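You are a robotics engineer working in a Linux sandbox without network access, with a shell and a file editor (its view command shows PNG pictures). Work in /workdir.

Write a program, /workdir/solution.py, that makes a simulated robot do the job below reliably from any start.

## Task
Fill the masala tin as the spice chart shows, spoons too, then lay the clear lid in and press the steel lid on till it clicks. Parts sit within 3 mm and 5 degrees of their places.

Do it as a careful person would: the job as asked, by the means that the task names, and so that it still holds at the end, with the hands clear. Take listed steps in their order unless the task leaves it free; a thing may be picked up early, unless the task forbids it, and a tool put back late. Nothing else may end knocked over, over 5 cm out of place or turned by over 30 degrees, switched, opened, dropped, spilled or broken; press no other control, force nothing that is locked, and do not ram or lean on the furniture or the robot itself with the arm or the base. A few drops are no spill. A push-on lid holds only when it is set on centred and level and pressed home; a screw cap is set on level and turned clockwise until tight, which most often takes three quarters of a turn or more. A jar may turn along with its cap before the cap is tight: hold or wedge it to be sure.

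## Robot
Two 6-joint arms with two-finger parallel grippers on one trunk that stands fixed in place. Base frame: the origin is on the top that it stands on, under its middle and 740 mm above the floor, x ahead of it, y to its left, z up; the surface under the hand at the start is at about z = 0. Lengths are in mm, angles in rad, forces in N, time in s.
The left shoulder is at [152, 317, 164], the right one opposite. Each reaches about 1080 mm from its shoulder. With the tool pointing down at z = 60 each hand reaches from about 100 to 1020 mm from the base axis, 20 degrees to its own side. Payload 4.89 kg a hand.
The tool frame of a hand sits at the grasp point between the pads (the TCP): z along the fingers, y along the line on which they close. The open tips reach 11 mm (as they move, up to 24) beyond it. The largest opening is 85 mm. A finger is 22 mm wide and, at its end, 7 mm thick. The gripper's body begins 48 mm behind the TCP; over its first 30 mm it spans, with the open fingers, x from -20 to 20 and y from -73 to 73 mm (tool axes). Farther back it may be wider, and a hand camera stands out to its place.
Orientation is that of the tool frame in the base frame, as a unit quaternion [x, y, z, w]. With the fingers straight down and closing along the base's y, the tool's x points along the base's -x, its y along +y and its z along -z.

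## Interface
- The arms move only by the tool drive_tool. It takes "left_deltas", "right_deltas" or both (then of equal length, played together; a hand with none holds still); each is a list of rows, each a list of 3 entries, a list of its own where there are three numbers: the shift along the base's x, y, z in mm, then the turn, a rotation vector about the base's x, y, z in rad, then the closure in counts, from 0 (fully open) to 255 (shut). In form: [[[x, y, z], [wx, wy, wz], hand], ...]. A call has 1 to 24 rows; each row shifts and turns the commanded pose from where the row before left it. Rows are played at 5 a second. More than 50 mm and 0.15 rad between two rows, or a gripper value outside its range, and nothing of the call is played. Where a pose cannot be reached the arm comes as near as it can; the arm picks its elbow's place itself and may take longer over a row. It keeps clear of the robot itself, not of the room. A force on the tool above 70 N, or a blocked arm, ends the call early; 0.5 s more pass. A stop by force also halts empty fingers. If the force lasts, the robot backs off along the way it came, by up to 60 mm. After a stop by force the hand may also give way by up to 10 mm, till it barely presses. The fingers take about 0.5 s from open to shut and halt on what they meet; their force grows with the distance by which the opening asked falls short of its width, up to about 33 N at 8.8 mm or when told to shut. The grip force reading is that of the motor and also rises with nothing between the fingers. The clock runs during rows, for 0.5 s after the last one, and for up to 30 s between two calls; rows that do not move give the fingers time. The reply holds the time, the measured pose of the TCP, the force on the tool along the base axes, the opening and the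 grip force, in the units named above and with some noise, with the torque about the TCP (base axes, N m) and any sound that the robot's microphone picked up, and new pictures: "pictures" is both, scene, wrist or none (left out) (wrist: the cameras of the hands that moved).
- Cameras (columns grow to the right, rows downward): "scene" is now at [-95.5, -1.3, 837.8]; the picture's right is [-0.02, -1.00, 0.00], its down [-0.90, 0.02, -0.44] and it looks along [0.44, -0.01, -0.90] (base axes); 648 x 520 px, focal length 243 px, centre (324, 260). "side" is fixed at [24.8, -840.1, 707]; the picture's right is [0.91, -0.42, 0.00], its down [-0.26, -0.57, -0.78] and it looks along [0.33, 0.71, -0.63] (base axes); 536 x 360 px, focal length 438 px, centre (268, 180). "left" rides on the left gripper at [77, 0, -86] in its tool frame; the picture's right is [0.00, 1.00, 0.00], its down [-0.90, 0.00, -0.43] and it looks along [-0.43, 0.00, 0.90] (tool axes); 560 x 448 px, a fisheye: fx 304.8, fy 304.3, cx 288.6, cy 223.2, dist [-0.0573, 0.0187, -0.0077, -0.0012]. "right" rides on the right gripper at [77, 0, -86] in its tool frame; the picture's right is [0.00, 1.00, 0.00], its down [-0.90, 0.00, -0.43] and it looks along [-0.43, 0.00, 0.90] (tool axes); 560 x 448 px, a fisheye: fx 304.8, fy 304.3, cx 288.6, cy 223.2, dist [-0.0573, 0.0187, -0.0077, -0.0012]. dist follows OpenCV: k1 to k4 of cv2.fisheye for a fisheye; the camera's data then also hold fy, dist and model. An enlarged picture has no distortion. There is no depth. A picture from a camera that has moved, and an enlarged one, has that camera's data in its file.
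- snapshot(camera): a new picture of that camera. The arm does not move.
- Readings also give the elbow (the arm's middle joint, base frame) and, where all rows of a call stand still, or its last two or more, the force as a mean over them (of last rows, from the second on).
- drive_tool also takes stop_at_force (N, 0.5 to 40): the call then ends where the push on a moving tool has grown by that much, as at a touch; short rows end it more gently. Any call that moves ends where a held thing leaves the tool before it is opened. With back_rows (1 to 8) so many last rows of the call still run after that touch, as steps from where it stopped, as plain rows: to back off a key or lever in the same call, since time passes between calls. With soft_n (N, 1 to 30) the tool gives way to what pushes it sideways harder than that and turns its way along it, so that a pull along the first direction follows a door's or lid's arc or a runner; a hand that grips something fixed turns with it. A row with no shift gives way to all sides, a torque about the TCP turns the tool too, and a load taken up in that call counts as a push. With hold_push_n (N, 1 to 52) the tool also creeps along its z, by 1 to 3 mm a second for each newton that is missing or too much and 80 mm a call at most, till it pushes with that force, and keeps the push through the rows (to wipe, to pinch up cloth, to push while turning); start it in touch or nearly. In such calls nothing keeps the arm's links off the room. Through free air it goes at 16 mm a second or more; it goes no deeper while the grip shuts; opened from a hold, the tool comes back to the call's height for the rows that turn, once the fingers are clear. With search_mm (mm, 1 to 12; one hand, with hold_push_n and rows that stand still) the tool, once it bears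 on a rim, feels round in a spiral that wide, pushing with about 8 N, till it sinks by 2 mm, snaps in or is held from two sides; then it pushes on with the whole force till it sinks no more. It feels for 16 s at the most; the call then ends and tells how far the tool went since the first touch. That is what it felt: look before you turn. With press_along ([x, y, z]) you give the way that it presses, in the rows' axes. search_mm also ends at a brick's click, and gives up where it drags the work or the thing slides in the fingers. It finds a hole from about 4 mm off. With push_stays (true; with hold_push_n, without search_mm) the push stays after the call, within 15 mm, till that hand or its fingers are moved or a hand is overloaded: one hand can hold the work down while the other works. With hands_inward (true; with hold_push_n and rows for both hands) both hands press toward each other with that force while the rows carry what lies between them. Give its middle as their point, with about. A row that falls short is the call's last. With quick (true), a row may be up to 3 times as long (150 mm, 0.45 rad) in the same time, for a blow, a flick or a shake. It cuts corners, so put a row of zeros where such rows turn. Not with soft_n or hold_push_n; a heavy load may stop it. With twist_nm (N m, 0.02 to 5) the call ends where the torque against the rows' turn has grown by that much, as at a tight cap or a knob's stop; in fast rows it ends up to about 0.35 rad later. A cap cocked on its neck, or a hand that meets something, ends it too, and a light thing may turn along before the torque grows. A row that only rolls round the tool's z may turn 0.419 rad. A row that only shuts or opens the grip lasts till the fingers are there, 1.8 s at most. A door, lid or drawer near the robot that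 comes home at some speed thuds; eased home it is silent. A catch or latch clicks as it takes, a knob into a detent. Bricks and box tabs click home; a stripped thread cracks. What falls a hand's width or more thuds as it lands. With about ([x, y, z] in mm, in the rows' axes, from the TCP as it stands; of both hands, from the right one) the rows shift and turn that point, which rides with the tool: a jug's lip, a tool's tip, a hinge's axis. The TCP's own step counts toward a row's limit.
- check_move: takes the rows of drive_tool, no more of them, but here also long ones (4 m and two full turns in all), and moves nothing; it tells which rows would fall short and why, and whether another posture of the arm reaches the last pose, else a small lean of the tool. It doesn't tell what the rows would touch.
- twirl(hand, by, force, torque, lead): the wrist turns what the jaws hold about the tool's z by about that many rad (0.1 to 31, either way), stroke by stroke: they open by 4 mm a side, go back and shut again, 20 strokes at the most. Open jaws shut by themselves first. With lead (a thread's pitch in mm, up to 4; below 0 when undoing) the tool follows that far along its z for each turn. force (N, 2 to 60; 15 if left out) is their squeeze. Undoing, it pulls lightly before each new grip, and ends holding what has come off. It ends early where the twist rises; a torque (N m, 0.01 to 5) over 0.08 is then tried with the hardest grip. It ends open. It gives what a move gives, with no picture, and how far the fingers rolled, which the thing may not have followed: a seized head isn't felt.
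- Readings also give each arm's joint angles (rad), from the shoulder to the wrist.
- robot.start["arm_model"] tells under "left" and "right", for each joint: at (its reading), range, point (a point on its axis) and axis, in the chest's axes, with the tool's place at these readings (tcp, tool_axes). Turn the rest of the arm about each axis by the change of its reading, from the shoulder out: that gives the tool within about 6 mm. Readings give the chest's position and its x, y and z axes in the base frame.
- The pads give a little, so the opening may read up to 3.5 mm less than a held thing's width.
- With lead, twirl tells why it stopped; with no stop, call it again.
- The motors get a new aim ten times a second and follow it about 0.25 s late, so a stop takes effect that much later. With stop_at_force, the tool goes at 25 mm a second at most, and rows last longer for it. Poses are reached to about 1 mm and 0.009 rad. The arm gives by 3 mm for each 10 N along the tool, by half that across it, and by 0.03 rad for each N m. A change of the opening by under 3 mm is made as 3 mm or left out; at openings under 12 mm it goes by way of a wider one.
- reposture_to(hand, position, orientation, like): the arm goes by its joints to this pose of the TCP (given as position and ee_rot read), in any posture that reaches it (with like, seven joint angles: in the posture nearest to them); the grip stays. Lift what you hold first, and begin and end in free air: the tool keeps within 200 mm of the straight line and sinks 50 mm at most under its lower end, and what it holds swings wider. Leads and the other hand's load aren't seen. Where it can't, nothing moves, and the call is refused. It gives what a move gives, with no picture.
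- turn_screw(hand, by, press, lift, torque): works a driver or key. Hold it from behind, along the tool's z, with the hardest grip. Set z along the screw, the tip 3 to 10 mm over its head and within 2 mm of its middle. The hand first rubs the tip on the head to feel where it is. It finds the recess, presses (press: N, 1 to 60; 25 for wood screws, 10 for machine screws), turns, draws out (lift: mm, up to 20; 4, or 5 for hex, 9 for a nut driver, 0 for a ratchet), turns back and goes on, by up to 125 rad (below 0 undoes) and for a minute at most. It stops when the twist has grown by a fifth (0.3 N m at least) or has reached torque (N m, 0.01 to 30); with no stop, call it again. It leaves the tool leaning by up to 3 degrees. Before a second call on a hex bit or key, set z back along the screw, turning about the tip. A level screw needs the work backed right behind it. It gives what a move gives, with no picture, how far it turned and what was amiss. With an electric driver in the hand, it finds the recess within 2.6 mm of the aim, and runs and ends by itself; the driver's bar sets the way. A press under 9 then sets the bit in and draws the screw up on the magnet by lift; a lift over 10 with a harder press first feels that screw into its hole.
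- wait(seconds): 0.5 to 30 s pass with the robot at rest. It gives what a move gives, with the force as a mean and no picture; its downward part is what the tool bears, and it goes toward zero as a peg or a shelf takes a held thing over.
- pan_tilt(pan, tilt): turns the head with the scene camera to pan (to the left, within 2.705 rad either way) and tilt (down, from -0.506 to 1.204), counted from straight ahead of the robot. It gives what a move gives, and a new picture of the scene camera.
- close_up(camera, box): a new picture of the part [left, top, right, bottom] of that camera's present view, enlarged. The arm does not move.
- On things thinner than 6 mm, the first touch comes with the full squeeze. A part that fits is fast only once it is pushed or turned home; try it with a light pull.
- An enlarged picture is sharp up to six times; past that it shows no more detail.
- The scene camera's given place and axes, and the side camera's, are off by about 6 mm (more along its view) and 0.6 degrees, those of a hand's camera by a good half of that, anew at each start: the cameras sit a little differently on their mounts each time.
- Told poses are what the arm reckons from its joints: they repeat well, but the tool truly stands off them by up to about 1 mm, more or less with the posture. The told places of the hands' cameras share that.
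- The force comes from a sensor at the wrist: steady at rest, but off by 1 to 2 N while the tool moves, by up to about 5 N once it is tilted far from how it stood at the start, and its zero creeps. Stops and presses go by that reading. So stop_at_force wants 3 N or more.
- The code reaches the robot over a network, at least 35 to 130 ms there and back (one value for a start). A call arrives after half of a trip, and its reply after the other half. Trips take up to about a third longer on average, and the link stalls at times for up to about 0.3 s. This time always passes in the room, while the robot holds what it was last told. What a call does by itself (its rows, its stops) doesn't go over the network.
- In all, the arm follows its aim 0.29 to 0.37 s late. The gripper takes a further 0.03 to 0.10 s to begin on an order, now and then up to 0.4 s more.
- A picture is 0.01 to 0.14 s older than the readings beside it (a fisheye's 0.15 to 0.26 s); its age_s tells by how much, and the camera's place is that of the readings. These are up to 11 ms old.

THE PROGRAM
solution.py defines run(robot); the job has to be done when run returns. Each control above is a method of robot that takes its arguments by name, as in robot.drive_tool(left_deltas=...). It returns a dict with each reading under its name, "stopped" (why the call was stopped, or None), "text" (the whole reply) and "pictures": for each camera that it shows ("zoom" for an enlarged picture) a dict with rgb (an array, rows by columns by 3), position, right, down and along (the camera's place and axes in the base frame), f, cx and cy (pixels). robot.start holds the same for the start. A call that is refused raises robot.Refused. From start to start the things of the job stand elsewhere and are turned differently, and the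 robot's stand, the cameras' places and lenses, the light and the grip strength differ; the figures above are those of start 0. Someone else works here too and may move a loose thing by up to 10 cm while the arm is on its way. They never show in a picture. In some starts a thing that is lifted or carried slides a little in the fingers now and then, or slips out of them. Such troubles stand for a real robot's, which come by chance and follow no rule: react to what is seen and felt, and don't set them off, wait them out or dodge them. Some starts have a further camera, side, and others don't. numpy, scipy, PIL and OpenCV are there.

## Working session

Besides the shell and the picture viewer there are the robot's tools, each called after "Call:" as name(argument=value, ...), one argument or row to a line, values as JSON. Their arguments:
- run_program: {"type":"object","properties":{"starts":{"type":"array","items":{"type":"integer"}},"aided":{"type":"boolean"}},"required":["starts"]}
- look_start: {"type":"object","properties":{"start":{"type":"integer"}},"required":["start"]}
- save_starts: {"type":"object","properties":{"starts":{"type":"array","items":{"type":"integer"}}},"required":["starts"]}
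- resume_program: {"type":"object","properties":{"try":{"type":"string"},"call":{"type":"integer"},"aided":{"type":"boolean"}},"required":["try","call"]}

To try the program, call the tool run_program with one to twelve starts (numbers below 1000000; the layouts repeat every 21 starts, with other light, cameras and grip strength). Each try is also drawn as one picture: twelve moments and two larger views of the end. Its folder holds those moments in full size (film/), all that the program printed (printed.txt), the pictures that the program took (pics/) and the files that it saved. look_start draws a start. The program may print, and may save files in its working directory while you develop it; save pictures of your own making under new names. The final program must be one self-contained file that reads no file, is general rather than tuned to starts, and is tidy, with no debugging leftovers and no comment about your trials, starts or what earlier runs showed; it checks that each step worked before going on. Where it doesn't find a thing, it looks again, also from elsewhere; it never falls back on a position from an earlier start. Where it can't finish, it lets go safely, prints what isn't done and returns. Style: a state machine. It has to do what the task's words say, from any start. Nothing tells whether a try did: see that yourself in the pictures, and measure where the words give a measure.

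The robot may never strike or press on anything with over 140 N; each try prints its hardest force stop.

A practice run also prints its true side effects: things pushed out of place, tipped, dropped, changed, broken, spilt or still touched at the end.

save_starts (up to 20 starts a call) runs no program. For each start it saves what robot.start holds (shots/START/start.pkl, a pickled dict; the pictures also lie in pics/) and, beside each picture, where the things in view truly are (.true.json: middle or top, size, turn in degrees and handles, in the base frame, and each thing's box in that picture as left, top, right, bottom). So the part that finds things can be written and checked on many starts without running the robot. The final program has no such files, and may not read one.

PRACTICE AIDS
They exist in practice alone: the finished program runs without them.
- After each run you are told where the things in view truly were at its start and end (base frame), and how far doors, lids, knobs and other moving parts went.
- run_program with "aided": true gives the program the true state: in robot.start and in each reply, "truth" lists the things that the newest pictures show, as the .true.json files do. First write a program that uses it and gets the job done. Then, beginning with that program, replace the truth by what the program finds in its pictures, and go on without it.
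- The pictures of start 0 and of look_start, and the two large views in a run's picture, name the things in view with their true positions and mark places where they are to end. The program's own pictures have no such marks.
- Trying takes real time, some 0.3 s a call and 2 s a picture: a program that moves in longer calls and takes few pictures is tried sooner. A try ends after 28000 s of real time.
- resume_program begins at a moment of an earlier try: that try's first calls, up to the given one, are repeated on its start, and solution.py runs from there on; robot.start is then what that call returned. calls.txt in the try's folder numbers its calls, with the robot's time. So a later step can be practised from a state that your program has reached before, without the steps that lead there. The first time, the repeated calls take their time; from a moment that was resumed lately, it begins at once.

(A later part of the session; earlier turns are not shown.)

Call:
run_program(
  starts=[7,10,11,12,13,14,15,16,17,18,19,20],
  aided=true,
)

```text
start 7: the program ran to its end; ended at 679 s after 521 calls; force stops 0; side effects: none; picture: runs/032_start7/film.png
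truly, at the start (base frame, mm): masala tin middle [299.0, 49.0, 33.0], turned -95.0 degrees; salt cup middle [401.0, -116.0, 20.0], turned 27.0 degrees; turmeric cup middle [130.0, -31.0, 20.0], turned -118.0 degrees; mustard cup middle [441.0, 328.0, 20.0], turned 73.0 degrees; coriander cup middle [345.0, 292.0, 20.0], turned 177.0 degrees; chilli cup middle [490.0, 4.0, 20.0], turned -156.0 degrees; cardamom cup middle [203.0, 281.0, 20.0], turned -121.0 degrees; cumin cup middle [442.0, -280.0, 20.0], turned 46.0 degrees; spice spoon middle [446.0, 88.0, 5.0], turned -114.0 degrees; spice spoon middle [428.0, 429.0, 5.0], turned -91.0 degrees; clear inner lid middle [261.0, 479.0, 9.0], turned -119.0 degrees; masala tin lid middle [193.0, -239.0, 18.0], turned 21.0 degrees; spice chart middle [639.0, -151.0, 133.0], turned -95.0 degrees; masala tin leaflet middle [660.0, 272.0, 133.0], turned -96.0 degrees
truly, at the end (base frame, mm): masala tin middle [275.0, 37.0, 33.0], turned -96.0 degrees; salt cup middle [275.0, 37.0, 24.0], turned 49.0 degrees; turmeric cup middle [215.0, 39.0, 24.0], turned 87.0 degrees; mustard cup middle [242.0, -12.0, 24.0], turned 113.0 degrees; coriander cup middle [303.0, -17.0, 24.0], turned 128.0 degrees; chilli cup middle [336.0, 32.0, 24.0], turned 179.0 degrees; cardamom cup middle [308.0, 88.0, 24.0], turned -106.0 degrees; cumin cup middle [247.0, 90.0, 24.0], turned 145.0 degrees; spice spoon middle [336.0, 33.0, 33.0], turned -94.0 degrees; spice spoon middle [215.0, 41.0, 33.0], turned -93.0 degrees; clear inner lid middle [275.0, 36.0, 53.0], turned 157.0 degrees; masala tin lid middle [275.0, 37.0, 72.0], turned 56.0 degrees
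JUDGE salt 0.0 ring [1.9 0.6 1.7 1.3 1.1 0.3] yaw -3.0 spoons [(1.0, -1, 33.0), (0.9, 0, 33.0)] lids [(1.0, 53.0), (0.0, 72.0)] tilts []
closed True troubles [] tries salt cup:ap2pu1nu1 turmeric cup:ap1pu1nu1 chilli cup:ap1pu1nu2 cumin cup:ap1pu1nu1 cardamom cup:ap2pu1nu1 chilli spoon:ap1pu1nu1 turmeric spoon:ap1pu1nu1

start 10: the program ran to its end; ended at 3040 s after 2663 calls; force stops 0; side effects: none; picture: runs/032_start10/film.png
truly, at the start (base frame, mm): masala tin middle [294.0, 186.0, 33.0], turned -94.0 degrees; salt cup middle [451.0, -55.0, 20.0], turned -132.0 degrees; turmeric cup middle [211.0, 24.0, 20.0], turned -84.0 degrees; mustard cup middle [30.0, 263.0, 20.0], turned -58.0 degrees; coriander cup middle [132.0, 142.0, 20.0], turned -78.0 degrees; chilli cup middle [376.0, 339.0, 20.0], turned -152.0 degrees; cardamom cup middle [475.0, 235.0, 20.0], turned -153.0 degrees; cumin cup middle [325.0, 13.0, 20.0], turned 77.0 degrees; spice spoon middle [153.0, 323.0, 5.0], turned -175.0 degrees; spice spoon middle [457.0, 431.0, 5.0], turned -117.0 degrees; clear inner lid middle [297.0, 555.0, 9.0], turned 82.0 degrees; masala tin lid middle [180.0, -216.0, 18.0], turned -155.0 degrees; spice chart middle [619.0, -42.0, 133.0], turned -93.0 degrees; masala tin leaflet middle [655.0, 418.0, 133.0], turned -92.0 degrees
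truly, at the end (base frame, mm): masala tin middle [294.0, 186.0, 33.0], turned -94.0 degrees; salt cup middle [293.0, 186.0, 24.0], turned -60.0 degrees; turmeric cup middle [233.0, 189.0, 24.0], turned -41.0 degrees; mustard cup middle [260.0, 135.0, 24.0], turned -162.0 degrees; coriander cup middle [321.0, 131.0, 24.0], turned -97.0 degrees; chilli cup middle [354.0, 183.0, 24.0], turned -151.0 degrees; cardamom cup middle [327.0, 236.0, 24.0], turned -109.0 degrees; cumin cup middle [267.0, 239.0, 24.0], turned 43.0 degrees; spice spoon middle [340.0, 370.0, 5.0], turned -160.0 degrees; spice spoon middle [457.0, 431.0, 5.0], turned -117.0 degrees; clear inner lid middle [297.0, 555.0, 9.0], turned 82.0 degrees; masala tin lid middle [180.0, -216.0, 18.0], turned -155.0 degrees; masala tin leaflet middle [655.0, 418.0, 133.0], turned -92.0 degrees
JUDGE salt 1.0 ring [0.6 1.  0.9 0.8 1.1 0.6] yaw -3.3 spoons [(188.0, -67, 5.0), (268.8, -24, 5.0)] lids [(369.0, 9.0), (417.9, 18.0)] tilts []
closed False troubles ['the fingers did not close on the spoon', 'the fingers did not close on the spoon', 'the fingers did not close on the spoon', 'the fingers did not close on the spoon', 'the fingers did not close on the spoon'] tries mustard cup:ap2pu1nu1 chilli cup:ap1pu1nu1 chilli spoon:ap173

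start 11: the program ran to its end; ended at 674 s after 509 calls; force stops 25, the hardest at 87 N; side effects: none; picture: runs/032_start11/film.png
truly, at the start (base frame, mm): masala tin middle [207.0, 93.0, 33.0], turned -125.0 degrees; salt cup middle [72.0, -249.0, 20.0], turned 15.0 degrees; turmeric cup middle [-17.0, 147.0, 20.0], turned -14.0 degrees; mustard cup middle [547.0, 282.0, 20.0], turned -37.0 degrees; coriander cup middle [462.0, 132.0, 20.0], turned -126.0 degrees; chilli cup middle [351.0, 202.0, 20.0], turned 130.0 degrees; cardamom cup middle [174.0, -133.0, 20.0], turned -160.0 degrees; cumin cup middle [378.0, 82.0, 20.0], turned -129.0 degrees; spice spoon middle [44.0, 223.0, 5.0], turned -168.0 degrees; spice spoon middle [474.0, 353.0, 5.0], turned 161.0 degrees; clear inner lid middle [252.0, 396.0, 9.0], turned -43.0 degrees; masala tin lid middle [-94.0, -188.0, 18.0], turned -131.0 degrees; masala tin leaflet middle [659.0, 90.0, 133.0], turned -124.0 degrees; spice chart middle [400.0, -255.0, 133.0], turned -118.0 degrees
truly, at the end (base frame, mm): masala tin middle [126.0, 159.0, 33.0], turned -119.0 degrees; salt cup middle [126.0, 158.0, 24.0], turned -14.0 degrees; turmeric cup middle [73.0, 191.0, 24.0], turned 29.0 degrees; mustard cup middle [74.0, 126.0, 24.0], turned -169.0 degrees; coriander cup middle [124.0, 98.0, 24.0], turned -178.0 degrees; chilli cup middle [176.0, 128.0, 24.0], turned 133.0 degrees; cardamom cup middle [178.0, 187.0, 24.0], turned 169.0 degrees; cumin cup middle [130.0, 218.0, 24.0], turned 159.0 degrees; spice spoon middle [67.0, 174.0, 38.0], turned -120.0 degrees; spice spoon middle [474.0, 353.0, 5.0], turned 161.0 degrees; clear inner lid middle [252.0, 396.0, 9.0],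 turned -43.0 degrees; masala tin lid middle [-94.0, -188.0, 18.0], turned -131.0 degrees; spice chart middle [400.0, -255.0, 133.0], turned -118.0 degrees
JUDGE salt 1.0 ring [1.7 0.8 4.1 1.4 3.  1.5] yaw -31.3 spoons [(18.0, 1, 38.0), (372.3, -78, 5.0)] lids [(268.4, 9.0), (410.9, 18.0)] tilts [('spice spoon', 17)]
closed False troubles ['stopped in row 17 (left hand): the force on the tool passed its limit ', 'stopped in row 3 (left hand): the force on the tool passed its limit a', 'stopped in row 3 (left hand): the force on the tool passed its limit a', 'stopped in row 3 (left hand): the force on the tool passed its limit a', 'stopped in row 3 (left hand): the force on the tool passed its limit a'] tries salt cup:ap3pu1nu1 mustard cup:ap1pu1nu2 turmeric cup:ap1pu1nu1 coriander cup:ap1pu1nu1 chilli cup:ap1pu1nu1 cumin cup:ap1pu1nu1 cardamom cup:ap1pu1nu1 chilli spoon:ap4pu2

start 12: the program ran to its end; ended at 486 s after 351 calls; force stops 9, the hardest at 96 N; side effects: none; picture: runs/032_start12/film.png
truly, at the start (base frame, mm): masala tin middle [264.0, 148.0, 33.0], turned -87.0 degrees; salt cup middle [358.0, -104.0, 20.0], turned 36.0 degrees; turmeric cup middle [125.0, -10.0, 20.0], turned 77.0 degrees; mustard cup middle [261.0, 375.0, 20.0], turned -180.0 degrees; coriander cup middle [85.0, 159.0, 20.0], turned 111.0 degrees; chilli cup middle [58.0, 283.0, 20.0], turned 78.0 degrees; cardamom cup middle [345.0, -7.0, 20.0], turned 107.0 degrees; cumin cup middle [431.0, 9.0, 20.0], turned 81.0 degrees; spice spoon middle [431.0, 253.0, 5.0], turned 22.0 degrees; spice spoon middle [420.0, 182.0, 5.0], turned 34.0 degrees; clear inner lid middle [301.0, 569.0, 9.0], turned 146.0 degrees; masala tin lid middle [162.0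, -188.0, 18.0], turned 102.0 degrees; spice chart middle [609.0, 12.0, 133.0], turned -84.0 degrees; masala tin leaflet middle [566.0, 406.0, 133.0], turned -84.0 degrees
truly, at the end (base frame, mm): masala tin middle [345.0, 139.0, 33.0], turned -82.0 degrees; salt cup middle [349.0, 138.0, 24.0], turned 87.0 degrees; turmeric cup middle [291.0, 120.0, 24.0], turned 120.0 degrees; mustard cup middle [332.0, 78.0, 24.0], turned 165.0 degrees; coriander cup middle [388.0, 94.0, 24.0], turned 124.0 degrees; chilli cup middle [407.0, 148.0, 24.0], turned 104.0 degrees; cardamom cup middle [373.0, 195.0, 24.0], turned 49.0 degrees; cumin cup middle [311.0, 186.0, 24.0], turned 45.0 degrees; spice spoon middle [431.0, 253.0, 5.0], turned 22.0 degrees; spice spoon middle [402.0, 138.0, 42.0], turned -78.0 degrees; clear inner lid middle [301.0, 569.0, 9.0], turned 146.0 degrees; masala tin lid middle [162.0, -188.0, 18.0], turned 102.0 degrees; masala tin leaflet middle [566.0, 406.0, 133.0], turned -84.0 degrees
JUDGE salt 4.1 ring [4.  3.  7.3 8.8 6.2 8.8] yaw 11.4 spoons [(105.5, 101, 5.0), (13.1, 1, 42.0)] lids [(432.2, 9.0), (374.7, 18.0)] tilts [('spice spoon', 152)]
closed False troubles ['the left arm fell short of its aim', 'the left arm fell short of its aim', 'stopped in row 2 (left hand): the force on the tool passed its limit a', 'the left arm fell short of its aim', 'stopped in row 2 (left hand): the force on the tool passed its limit a'] tries

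start 13: the program ran to its end; ended at 1434 s after 952 calls; force stops 0; side effects: none; picture: runs/032_start13/film.png
truly, at the start (base frame, mm): masala tin middle [317.0, -99.0, 33.0], turned -70.0 degrees; salt cup middle [134.0, -209.0, 20.0], turned 91.0 degrees; turmeric cup middle [498.0, -136.0, 20.0], turned 74.0 degrees; mustard cup middle [335.0, 93.0, 20.0], turned -73.0 degrees; coriander cup middle [128.0, -112.0, 20.0], turned -62.0 degrees; chilli cup middle [213.0, 57.0, 20.0], turned 106.0 degrees; cardamom cup middle [482.0, -239.0, 20.0], turned 12.0 degrees; cumin cup middle [456.0, 29.0, 20.0], turned 136.0 degrees; spice spoon middle [295.0, 172.0, 5.0], turned -31.0 degrees; spice spoon middle [412.0, 161.0, 5.0], turned 75.0 degrees; clear inner lid middle [59.0, 174.0, 9.0], turned -72.0 degrees; masala tin lid middle [388.0, -482.0, 18.0], turned 169.0 degrees; masala tin leaflet middle [579.0, 290.0, 133.0], turned -79.0 degrees; spice chart middle [687.0, -163.0, 133.0], turned -79.0 degrees
truly, at the end (base frame, mm): masala tin middle [335.0, -154.0, 33.0], turned -57.0 degrees; salt cup middle [335.0, -154.0, 24.0], turned 131.0 degrees; turmeric cup middle [277.0, -169.0, 24.0], turned 62.0 degrees; mustard cup middle [317.0, -213.0, 24.0], turned -133.0 degrees; coriander cup middle [378.0, -198.0, 24.0], turned -130.0 degrees; chilli cup middle [392.0, -140.0, 24.0], turned -166.0 degrees; cardamom cup middle [351.0, -97.0, 24.0], turned 58.0 degrees; cumin cup middle [292.0, -111.0, 24.0], turned 115.0 degrees; spice spoon middle [299.0, 171.0, 5.0], turned -70.0 degrees; spice spoon middle [391.0, -140.0, 33.0], turned -62.0 degrees; clear inner lid middle [59.0, 174.0, 9.0], turned -72.0 degrees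; masala tin lid middle [388.0, -482.0, 18.0], turned 169.0 degrees; masala tin leaflet middle [579.0, 290.0, 133.0], turned -79.0 degrees
JUDGE salt 0.0 ring [1.8 1.  1.7 0.7 0.9 1.3] yaw 14.2 spoons [(324.3, 6, 5.0), (2.8, 14, 33.0)] lids [(428.7, 9.0), (332.3, 18.0)] tilts []
closed False troubles ['the fingers met something on the way to the spoon', 'the fingers met something on the way to the spoon', 'the fingers met something on the way to the spoon', 'the fingers met something on the way to the spoon', 'the fingers met something on the way to the spoon'] tries salt cup:ap4pu1nu1 mustard cup:ap1pu1nu3 turmeric cup:ap1pu1nu3 coriander cup:ap1pu1nu2 chilli cup:ap1pu1nu3 cumin cup:ap1pu1nu4 cardamom cup:ap1pu1nu3 chilli spoon:ap25pu1nu1

start 14: the program ran to its end; ended at 1640 s after 1183 calls; force stops 0; side effects: none; picture: runs/032_start14/film.png
truly, at the start (base frame, mm): masala tin middle [321.0, 69.0, 33.0], turned -106.0 degrees; salt cup middle [108.0, -9.0, 20.0], turned 21.0 degrees; turmeric cup middle [119.0, 88.0, 20.0], turned 9.0 degrees; mustard cup middle [502.0, 284.0, 20.0], turned 155.0 degrees; coriander cup middle [267.0, 245.0, 20.0], turned -119.0 degrees; chilli cup middle [369.0, 252.0, 20.0], turned -98.0 degrees; cardamom cup middle [469.0, -43.0, 20.0], turned -67.0 degrees; cumin cup middle [484.0, 193.0, 20.0], turned 13.0 degrees; spice spoon middle [502.0, 86.0, 5.0], turned -23.0 degrees; spice spoon middle [539.0, 454.0, 5.0], turned 18.0 degrees; clear inner lid middle [366.0, 488.0, 9.0], turned -77.0 degrees; masala tin lid middle [140.0, -224.0, 18.0], turned -161.0 degrees; spice chart middle [605.0, -174.0, 133.0], turned -101.0 degrees; masala tin leaflet middle [699.0, 258.0, 133.0], turned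 -107.0 degrees
truly, at the end (base frame, mm): masala tin middle [394.0, -11.0, 33.0], turned -81.0 degrees; salt cup middle [395.0, -10.0, 24.0], turned 61.0 degrees; turmeric cup middle [334.0, 4.0, 24.0], turned 6.0 degrees; mustard cup middle [353.0, -55.0, 24.0], turned -167.0 degrees; coriander cup middle [411.0, -69.0, 24.0], turned -149.0 degrees; chilli cup middle [453.0, -25.0, 24.0], turned -122.0 degrees; cardamom cup middle [436.0, 33.0, 24.0], turned -50.0 degrees; cumin cup middle [377.0, 47.0, 24.0], turned -31.0 degrees; spice spoon middle [454.0, -24.0, 33.0], turned -93.0 degrees; spice spoon middle [399.0, 310.0, 5.0], turned -100.0 degrees; clear inner lid middle [366.0, 488.0, 9.0], turned -77.0 degrees; masala tin lid middle [140.0, -224.0, 18.0], turned -161.0 degrees
JUDGE salt 1.4 ring [0.3 0.1 0.7 1.4 0.1 0.3] yaw -13.6 spoons [(1.7, 11, 33.0), (313.4, 4, 5.0)] lids [(499.8, 9.0), (331.5, 18.0)] tilts [('spice spoon', 180)]
closed False troubles ['stopped in row 10 (left hand): the held thing left the tool; the comma', 'stopped in row 14 (left hand): the held thing left the tool; the comma', 'the fingers did not close on the mustard cup'] tries salt cup:ap2pu1nu3 mustard cup:ap2pu1nu5 turmeric cup:ap2pu2nu5 coriander cup:ap1pu1nu5 chilli cup:ap2pu1nu6 cumin cup:ap1pu1nu6 cardamom cup:ap1pu1nu6 chilli spoon:ap1pu1nu8 turmeric spoon:ap9pu5

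start 15: the program ran to its end; ended at 275 s after 214 calls; force stops 0; side effects: none; picture: runs/032_start15/film.png
truly, at the start (base frame, mm): masala tin middle [297.0, 133.0, 33.0], turned -92.0 degrees; salt cup middle [275.0, -23.0, 20.0], turned -76.0 degrees; turmeric cup middle [108.0, -35.0, 20.0], turned 40.0 degrees; mustard cup middle [178.0, 329.0, 20.0], turned -165.0 degrees; coriander cup middle [100.0, 215.0, 20.0], turned -78.0 degrees; chilli cup middle [438.0, 477.0, 20.0], turned 176.0 degrees; cardamom cup middle [457.0, 166.0, 20.0], turned -135.0 degrees; cumin cup middle [462.0, 6.0, 20.0], turned -64.0 degrees; spice spoon middle [273.0, 302.0, 5.0], turned 101.0 degrees; spice spoon middle [434.0, 330.0, 5.0], turned 159.0 degrees; clear inner lid middle [217.0, 477.0, 9.0], turned -3.0 degrees; masala tin lid middle [274.0, -267.0, 18.0], turned 109.0 degrees; spice chart middle [630.0, -72.0, 133.0], turned -84.0 degrees; masala tin leaflet middle [628.0, 333.0, 133.0], turned -92.0 degrees
truly, at the end (base frame, mm): masala tin middle [297.0, 133.0, 33.0], turned -92.0 degrees; salt cup middle [275.0, -23.0, 20.0], turned -76.0 degrees; turmeric cup middle [108.0, -35.0, 20.0], turned 40.0 degrees; mustard cup middle [178.0, 329.0, 20.0], turned -165.0 degrees; coriander cup middle [100.0, 215.0, 20.0], turned -78.0 degrees; chilli cup middle [438.0, 477.0, 20.0], turned 176.0 degrees; cardamom cup middle [457.0, 166.0, 20.0], turned -135.0 degrees; cumin cup middle [462.0, 6.0, 20.0], turned -64.0 degrees; spice spoon middle [273.0, 302.0, 5.0], turned 101.0 degrees; spice spoon middle [434.0, 330.0, 5.0], turned 159.0 degrees; clear inner lid middle [217.0, 477.0, 9.0], turned -3.0 degrees; masala tin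 lid middle [274.0, -267.0, 18.0], turned 109.0 degrees; masala tin leaflet middle [628.0, 333.0, 133.0], turned -92.0 degrees
JUDGE salt 157.5 ring [421.8 153.4 179.7 312.5 148.6 184.5] yaw -149.1 spoons [(157.5, -20, 5.0), (186.5, 38, 5.0)] lids [(353.2, 9.0), (400.7, 18.0)] tilts []
closed False troubles [] tries

start 16: the program ran to its end; ended at 843 s after 600 calls; force stops 0; side effects: none; picture: runs/032_start16/film.png
truly, at the start (base frame, mm): masala tin middle [191.0, -105.0, 33.0], turned -79.0 degrees; salt cup middle [527.0, -421.0, 20.0], turned 83.0 degrees; turmeric cup middle [356.0, -34.0, 20.0], turned 160.0 degrees; mustard cup middle [372.0, 202.0, 20.0], turned 105.0 degrees; coriander cup middle [457.0, 14.0, 20.0], turned 160.0 degrees; chilli cup middle [101.0, 32.0, 20.0], turned -156.0 degrees; cardamom cup middle [418.0, -148.0, 20.0], turned 90.0 degrees; cumin cup middle [456.0, -288.0, 20.0], turned -32.0 degrees; spice spoon middle [319.0, 50.0, 5.0], turned 120.0 degrees; spice spoon middle [341.0, 124.0, 5.0], turned -161.0 degrees; clear inner lid middle [111.0, 218.0, 9.0], turned 97.0 degrees; masala tin lid middle [304.0, -522.0, 18.0], turned 61.0 degrees; spice chart middle [657.0, -250.0, 133.0], turned -82.0 degrees; masala tin leaflet middle [610.0, 154.0, 133.0], turned -75.0 degrees
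truly, at the end (base frame, mm): masala tin middle [187.0, -199.0, 33.0], turned -92.0 degrees; salt cup middle [187.0, -198.0, 24.0], turned 120.0 degrees; turmeric cup middle [129.0, -205.0, 24.0], turned 88.0 degrees; mustard cup middle [163.0, -253.0, 24.0], turned 105.0 degrees; coriander cup middle [225.0, -246.0, 24.0], turned 82.0 degrees; chilli cup middle [249.0, -192.0, 24.0], turned 150.0 degrees; cardamom cup middle [213.0, -144.0, 24.0], turned 107.0 degrees; cumin cup middle [153.0, -149.0, 24.0], turned -109.0 degrees; spice spoon middle [248.0, -189.0, 33.0], turned -79.0 degrees; spice spoon middle [341.0, 124.0, 5.0], turned -161.0 degrees; clear inner lid middle [111.0, 218.0, 9.0], turned 97.0 degrees; masala tin lid middle [304.0, -522.0, 18.0], turned 61.0 degrees
JUDGE salt 1.0 ring [1.9 3.1 1.4 2.2 1.9 1.5] yaw 6.0 spoons [(3.7, 5, 33.0), (330.2, -77, 5.0)] lids [(423.9, 9.0), (343.5, 18.0)] tilts []
closed False troubles ['the tin did not stay in its place for the calibration', 'stopped in row 4 (right hand): the held thing left the tool; the comma', 'the mustard cup is out of reach', 'the mustard cup is out of reach', 'the mustard cup is out of reach'] tries salt cup:ap2pu1nu4 mustard cup:ap1pu1nu8 turmeric cup:ap2pu1nu2 coriander cup:ap1pu1nu1 chilli cup:ap1pu1nu2 cumin cup:ap1pu1nu1 cardamom cup:ap1pu1nu2 chilli spoon:ap3pu2

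start 17: the program ran to its end; ended at 1156 s after 837 calls; force stops 0; side effects: none; picture: runs/032_start17/film.png
truly, at the start (base frame, mm): masala tin middle [329.0, 96.0, 33.0], turned -94.0 degrees; salt cup middle [374.0, -198.0, 20.0], turned 79.0 degrees; turmeric cup middle [92.0, -34.0, 20.0], turned 4.0 degrees; mustard cup middle [504.0, 351.0, 20.0], turned 66.0 degrees; coriander cup middle [183.0, 200.0, 20.0], turned 169.0 degrees; chilli cup middle [316.0, 248.0, 20.0], turned -162.0 degrees; cardamom cup middle [465.0, -76.0, 20.0], turned 60.0 degrees; cumin cup middle [411.0, 245.0, 20.0], turned 155.0 degrees; spice spoon middle [303.0, 333.0, 5.0], turned -30.0 degrees; spice spoon middle [373.0, 367.0, 5.0], turned 19.0 degrees; clear inner lid middle [324.0, 539.0, 9.0], turned 96.0 degrees; masala tin lid middle [153.0, -253.0, 18.0], turned -174.0 degrees; spice chart middle [645.0, -41.0, 133.0], turned -97.0 degrees; masala tin leaflet middle [663.0, 359.0, 133.0], turned -94.0 degrees
truly, at the end (base frame, mm): masala tin middle [331.0, -24.0, 33.0], turned -77.0 degrees; salt cup middle [331.0, -24.0, 24.0], turned 128.0 degrees; turmeric cup middle [271.0, -20.0, 24.0], turned -121.0 degrees; mustard cup middle [296.0, -75.0, 24.0], turned 122.0 degrees; coriander cup middle [357.0, -79.0, 24.0], turned 166.0 degrees; chilli cup middle [391.0, -29.0, 24.0], turned -87.0 degrees; cardamom cup middle [365.0, 25.0, 24.0], turned 79.0 degrees; cumin cup middle [305.0, 30.0, 24.0], turned 81.0 degrees; spice spoon middle [390.0, -28.0, 33.0], turned -91.0 degrees; spice spoon middle [271.0, -20.0, 33.0], turned -94.0 degrees; clear inner lid middle [331.0, -25.0, 53.0], turned 1.0 degrees; masala tin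 lid middle [331.0, -24.0, 72.0], turned -139.0 degrees; masala tin leaflet middle [663.0, 359.0, 133.0], turned -94.0 degrees
JUDGE salt 0.0 ring [0.4 0.4 1.4 0.8 0.6 0.9] yaw -4.5 spoons [(1.5, 3, 33.0), (0.8, 0, 33.0)] lids [(1.0, 53.0), (0.0, 72.0)] tilts []
closed True troubles [] tries salt cup:ap2pu1nu1 mustard cup:ap1pu1nu3 turmeric cup:ap1pu1nu3 coriander cup:ap1pu1nu3 chilli cup:ap1pu1nu4 cumin cup:ap1pu1nu3 cardamom cup:ap1pu1nu3 chilli spoon:ap3pu2nu3 turmeric spoon:ap3pu2nu1 steel lid:ap5pu1pr1

start 18: the program ran to its end; ended at 901 s after 659 calls; force stops 0; side effects: none; picture: runs/032_start18/film.png
truly, at the start (base frame, mm): masala tin middle [320.0, 129.0, 33.0], turned -102.0 degrees; salt cup middle [119.0, 56.0, 20.0], turned -131.0 degrees; turmeric cup middle [485.0, 141.0, 20.0], turned 137.0 degrees; mustard cup middle [530.0, 294.0, 20.0], turned -14.0 degrees; coriander cup middle [246.0, 327.0, 20.0], turned -48.0 degrees; chilli cup middle [114.0, 157.0, 20.0], turned -118.0 degrees; cardamom cup middle [332.0, -67.0, 20.0], turned -103.0 degrees; cumin cup middle [439.0, -79.0, 20.0], turned -2.0 degrees; spice spoon middle [467.0, 353.0, 5.0], turned -140.0 degrees; spice spoon middle [527.0, 524.0, 5.0], turned -60.0 degrees; clear inner lid middle [270.0, 516.0, 9.0], turned 39.0 degrees; masala tin lid middle [234.0, -251.0, 18.0], turned -104.0 degrees; spice chart middle [601.0, -183.0, 133.0], turned -111.0 degrees; masala tin leaflet middle [691.0, 324.0, 133.0], turned -101.0 degrees
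truly, at the end (base frame, mm): masala tin middle [299.0, 96.0, 33.0], turned -105.0 degrees; salt cup middle [301.0, 97.0, 24.0], turned -57.0 degrees; turmeric cup middle [239.0, 108.0, 24.0], turned 124.0 degrees; mustard cup middle [259.0, 50.0, 24.0], turned 22.0 degrees; coriander cup middle [319.0, 40.0, 24.0], turned -85.0 degrees; chilli cup middle [358.0, 84.0, 24.0], turned -74.0 degrees; cardamom cup middle [340.0, 142.0, 24.0], turned -115.0 degrees; cumin cup middle [280.0, 154.0, 24.0], turned 61.0 degrees; spice spoon middle [358.0, 85.0, 33.0], turned -100.0 degrees; spice spoon middle [239.0, 109.0, 33.0], turned -103.0 degrees; clear inner lid middle [300.0, 95.0, 53.0], turned -50.0 degrees; masala tin lid middle [299.0, 96.0, 72.0], turned -76.0 degrees
JUDGE salt 2.2 ring [0.4 1.4 0.5 0.7 0.8 1.2] yaw -11.3 spoons [(0.9, 1, 33.0), (1.3, -2, 33.0)] lids [(1.4, 53.0), (0.0, 72.0)] tilts []
closed True troubles [] tries mustard cup:ap1pu1nu2 turmeric cup:ap1pu1nu2 coriander cup:ap2pu1nu3 chilli cup:ap1pu1nu2 cumin cup:ap1pu1nu2 cardamom cup:ap1pu1nu2 chilli spoon:ap1pu1nu2 turmeric spoon:ap1pu1nu1

start 19: the program ran to its end; ended at 456 s after 356 calls; force stops 8, the hardest at 91 N; side effects: none; picture: runs/032_start19/film.png
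truly, at the start (base frame, mm): masala tin middle [321.0, 114.0, 33.0], turned 81.0 degrees; salt cup middle [60.0, 106.0, 20.0], turned -51.0 degrees; turmeric cup middle [439.0, -214.0, 20.0], turned -80.0 degrees; mustard cup middle [479.0, 426.0, 20.0], turned 157.0 degrees; coriander cup middle [180.0, 285.0, 20.0], turned -20.0 degrees; chilli cup middle [355.0, 357.0, 20.0], turned 0.0 degrees; cardamom cup middle [455.0, -87.0, 20.0], turned 128.0 degrees; cumin cup middle [481.0, 31.0, 20.0], turned 84.0 degrees; spice spoon middle [365.0, 567.0, 5.0], turned 40.0 degrees; spice spoon middle [494.0, 138.0, 5.0], turned 72.0 degrees; clear inner lid middle [224.0, 536.0, 9.0], turned 168.0 degrees; masala tin lid middle [171.0, -190.0, 18.0], turned 98.0 degrees; spice chart middle [619.0, -116.0, 133.0], turned -96.0 degrees; masala tin leaflet middle [688.0, 329.0, 133.0], turned -95.0 degrees
truly, at the end (base frame, mm): masala tin middle [409.0, 126.0, 33.0], turned 85.0 degrees; salt cup middle [415.0, 127.0, 24.0], turned 26.0 degrees; turmeric cup middle [351.0, 142.0, 24.0], turned -110.0 degrees; mustard cup middle [377.0, 80.0, 24.0], turned 180.0 degrees; coriander cup middle [439.0, 71.0, 24.0], turned -26.0 degrees; chilli cup middle [472.0, 119.0, 24.0], turned 2.0 degrees; cardamom cup middle [451.0, 173.0, 24.0], turned 149.0 degrees; cumin cup middle [394.0, 180.0, 24.0], turned 5.0 degrees; spice spoon middle [365.0, 567.0, 5.0], turned 40.0 degrees; spice spoon middle [487.0, 129.0, 46.0], turned -115.0 degrees; clear inner lid middle [224.0, 536.0, 9.0], turned 168.0 degrees; masala tin lid middle [171.0, -190.0, 18.0], turned 98.0 degrees
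JUDGE salt 6.1 ring [4.1 8.4 6.1 6.8 7.1 3.9] yaw -9.0 spoons [(431.9, 139, 5.0), (22.1, -16, 46.0)] lids [(449.8, 9.0), (395.6, 18.0)] tilts [('spice spoon', 53)]
closed False troubles ['the left arm fell short of its aim', 'the left arm fell short of its aim', 'stopped in row 2 (left hand): the force on the tool passed its limit a', 'the left arm fell short of its aim', 'the left arm fell short of its aim'] tries salt cup:ap4pu1

start 20: the program ran to its end; ended at 912 s after 655 calls; force stops 0; side effects: none; picture: runs/032_start20/film.png
truly, at the start (base frame, mm): masala tin middle [331.0, -90.0, 33.0], turned -91.0 degrees; salt cup middle [366.0, -262.0, 20.0], turned 112.0 degrees; turmeric cup middle [70.0, -145.0, 20.0], turned 89.0 degrees; mustard cup middle [331.0, 95.0, 20.0], turned 145.0 degrees; coriander cup middle [499.0, -70.0, 20.0], turned -162.0 degrees; chilli cup middle [151.0, -98.0, 20.0], turned -5.0 degrees; cardamom cup middle [489.0, 66.0, 20.0], turned -85.0 degrees; cumin cup middle [488.0, -168.0, 20.0], turned 74.0 degrees; spice spoon middle [415.0, 54.0, 5.0], turned 71.0 degrees; spice spoon middle [488.0, 363.0, 5.0], turned 65.0 degrees; clear inner lid middle [151.0, 177.0, 9.0], turned 51.0 degrees; masala tin lid middle [297.0, -448.0, 18.0], turned -85.0 degrees; spice chart middle [651.0, -230.0, 133.0], turned -95.0 degrees; masala tin leaflet middle [675.0, 146.0, 133.0], turned -95.0 degrees
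truly, at the end (base frame, mm): masala tin middle [305.0, -138.0, 33.0], turned -91.0 degrees; salt cup middle [305.0, -138.0, 24.0], turned 166.0 degrees; turmeric cup middle [245.0, -135.0, 24.0], turned 20.0 degrees; mustard cup middle [271.0, -188.0, 24.0], turned 67.0 degrees; coriander cup middle [331.0, -193.0, 24.0], turned 125.0 degrees; chilli cup middle [365.0, -143.0, 24.0], turned -41.0 degrees; cardamom cup middle [339.0, -88.0, 24.0], turned -21.0 degrees; cumin cup middle [278.0, -84.0, 24.0], turned 145.0 degrees; spice spoon middle [366.0, -142.0, 33.0], turned -91.0 degrees; spice spoon middle [245.0, -134.0, 33.0], turned -94.0 degrees; clear inner lid middle [306.0, -139.0, 53.0], turned 37.0 degrees; masala tin lid middle [305.0, -138.0, 72.0], turned -31.0 degrees
JUDGE salt 0.0 ring [0.8 0.8 0.2 1.3 0.6 0.2] yaw -4.0 spoons [(0.7, 3, 33.0), (0.4, 0, 33.0)] lids [(1.4, 53.0), (0.0, 72.0)] tilts []
closed True troubles [] tries salt cup:ap2pu1nu1 mustard cup:ap1pu1nu2 turmeric cup:ap1pu1nu3 coriander cup:ap1pu1nu2 chilli cup:ap1pu1nu2 cumin cup:ap1pu1nu3 cardamom cup:ap1pu1nu2 chilli spoon:ap1pu1nu2 turmeric spoon:ap1pu1nu1
```

```bash
cd /workdir; for s in 12 20; do echo == $s; grep -m1 -A14 "approach chilli spoon" runs/032_start$s/log.txt | cut -c1-190; done; echo == 15; cut -c1-330 runs/032_start15/log.txt | tail -8; echo == 10;  grep -m1 -A22 "approach chilli spoon" runs/032_start10/log.txt | cut -c1-150
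```

```text
== 12
[270] t412 cpu0.2 approach chilli spoon left [427.8 187.6  28.5  33.8   0. ] w8 a0.0 o30 direct True s23
[274] t418 cpu0.1 grasp chilli spoon w 8.2 dF [ 0.1 -0.4 -0.4]
   locate tin [263.3 147.7   0. ] -> [241.4 144.9   0. ] view 66
   lower short 11.7 above [0.5 0.1] xy err [-0.  -0.2] F [-0.7 -0.1  1.4]
   lower short 11.8 above [0.3 0.3] xy err [ 0.3 -0.2] F [-0.8 -0.2  1.5]
   lower short 11.6 above [-0.3  0.6] xy err [-0.5  0.5] F [-0.6  0.8  1.4]
[278] t442 cpu0.6 put chilli spoon 
[295] t445 cpu0.0 set_aside chilli spoon 
set_aside: the left arm fell short of its aim
[297] t445 cpu0.0 recover chilli spoon 
[297] t446 cpu0.0 set_aside chilli spoon 
set_aside: the left arm fell short of its aim
[299] t446 cpu0.0 recover chilli spoon 
[299] t448 cpu0.0 set_aside chilli spoon 
set_aside: stopped in row 2 (left hand): the force on the tool passed its limit at 87 N (the readings are from after the stop); the commanded pose is now the measured one
== 20
[267] t391 cpu0.2 approach chilli spoon left [417.8  62.3  28.5  71.    0. ] w8 a0.0 o30 direct True s24
[271] t396 cpu0.1 grasp chilli spoon w 8.0 dF [ 0.1  0.4 -0.5]
   locate tin [330.1 -89.9   0. ] -> [ 310.2 -115.9    0. ] view 67
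   lower short 0.0 above [-0.2 -0.7] xy err [ 0.  -0.7] F [-0.5 -0.4  1.1]
   trim [ 0.  -0.7] -> [-0.2  0.5]
[275] t413 cpu0.4 put chilli spoon 
[287] t422 cpu0.5 inspect chilli spoon saltcu:1.0 mustcu:4.7 turmcu:4.8 coricu:4.7 chilcu:3.9 cumicu:4.7 cardcu:5.5 chilsp:2.3/-0.5deg
[295] t435 cpu0.1 nudge_cup mustard cup 
[303] t445 cpu0.5 inspect mustard cup saltcu:1.2 mustcu:1.0 turmcu:4.8 coricu:2.7 chilcu:3.8 cumicu:4.9 cardcu:5.6 chilsp:2.4/-0.5deg
[311] t455 cpu0.1 nudge_cup turmeric cup 
[319] t464 cpu0.5 inspect turmeric cup saltcu:1.2 mustcu:1.1 turmcu:0.7 coricu:2.7 chilcu:3.7 cumicu:4.8 cardcu:5.5 chilsp:2.2/-0.6deg
   trim [-0.1 -1.2] -> [-0.3 -0.4]
[327] t478 cpu0.1 nudge_cup coriander cup 
[337] t486 cpu0.5 inspect coriander cup saltcu:1.0 mustcu:1.0 turmcu:0.5 coricu:0.2 chilcu:3.3 cumicu:4.9 cardcu:5.3 chilsp:2.4/-0.0deg
[345] t497 cpu0.1 nudge_cup chilli cup 
== 15
[14] t37 cpu7.3 calibrate None tin[296. 133.] cup[461.   6.] cup[177. 332.] cup[274. -23.] spo[273. 303.] cup[ 98. 215.] cup[457. 166.]
   camera 5 [  7.1  -0.8  -0.9  -7.4  -6.2 -20.6] spread 0.24
   locate tin [290.5 136.2  -0. ] -> [296.3 133.6   0. ] view None
[29] t63 cpu4.1 calibrate None tin[296. 134.] cup[463.   9.] cup[174. 329.] cup[277. -23.] spo[270. 303.] cup[ 99. 212.] cup[456. 169.] spo[430. 332.]
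Not found: clear lid
[46] t270 cpu12.2 search None tin[296. 134.] cup[462.   8.] cup[177. 329.] cup[275. -21.] spo[272. 303.] cup[100. 216.] cup[457. 166.] spo[433. 330.] ste[ 273. -269.] cup[109. -35.] cup[438. 477.]
Not done: the tin is not filled and closed.
[211] t274 cpu0.0 finish None 
== 10
[289] t420 cpu3.7 approach chilli spoon left [165.3 318.3  28.4 -75.   27. ] w20 a0.0 o66 direct False s3
   no hold 0.0 12.3
[293] t427 cpu0.1 grasp chilli spoon w 66.1 dF [-0.3  0.4 -0.9]
grasp: the fingers did not close on the spoon
   forget spoon [153. 323.   0.]
[298] t429 cpu0.0 recover chilli spoon 
[299] t432 cpu1.0 search chilli spoon tin[294. 186.] cup[233. 189.] cup[355. 183.] cup[321. 131.] cup[267. 239.] cup[328. 236.] ste[ 179. -218.] cup[2
[303] t442 cpu5.6 approach chilli spoon left [164.  330.9  27.7 -36.   38. ] w20 a0.0 o66 direct False s-8
[319] t448 cpu0.1 grasp chilli spoon w 20.0 dF [-0.5  0.2  0. ]
   lower short 0.1 above [ 0.5 -0.1] xy err [0.5 0. ] F [ 0.5 -0.7  1.5]
[323] t455 cpu0.3 set_aside chilli spoon 
[328] t460 cpu0.2 approach chilli spoon left [312.  366.8  28.5  16.9   0. ] w8 a0.0 o30 direct True s21
   no hold 7.9 5.0
[332] t470 cpu0.1 grasp chilli spoon w 29.5 dF [-0.3  0.1 -0.7]
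grasp: the fingers did not close on the spoon
   forget spoon [321.2 369.5   0. ]
[337] t472 cpu0.0 recover chilli spoon 
[338] t475 cpu1.0 search chilli spoon tin[294. 186.] cup[233. 189.] cup[355. 183.] cup[321. 131.] cup[267. 239.] cup[328. 236.] ste[ 179. -218.] cup[2
[342] t487 cpu0.2 approach chilli spoon right [314.  367.3  28.5 197.1   0. ] w8 a0.0 o30 direct True s13
   no hold 7.9 5.7
[349] t497 cpu0.1 grasp chilli spoon w 29.5 dF [ 0.2  0.  -0.9]
grasp: the fingers did not close on the spoon
   forget spoon [323.1 370.3   0. ]
```

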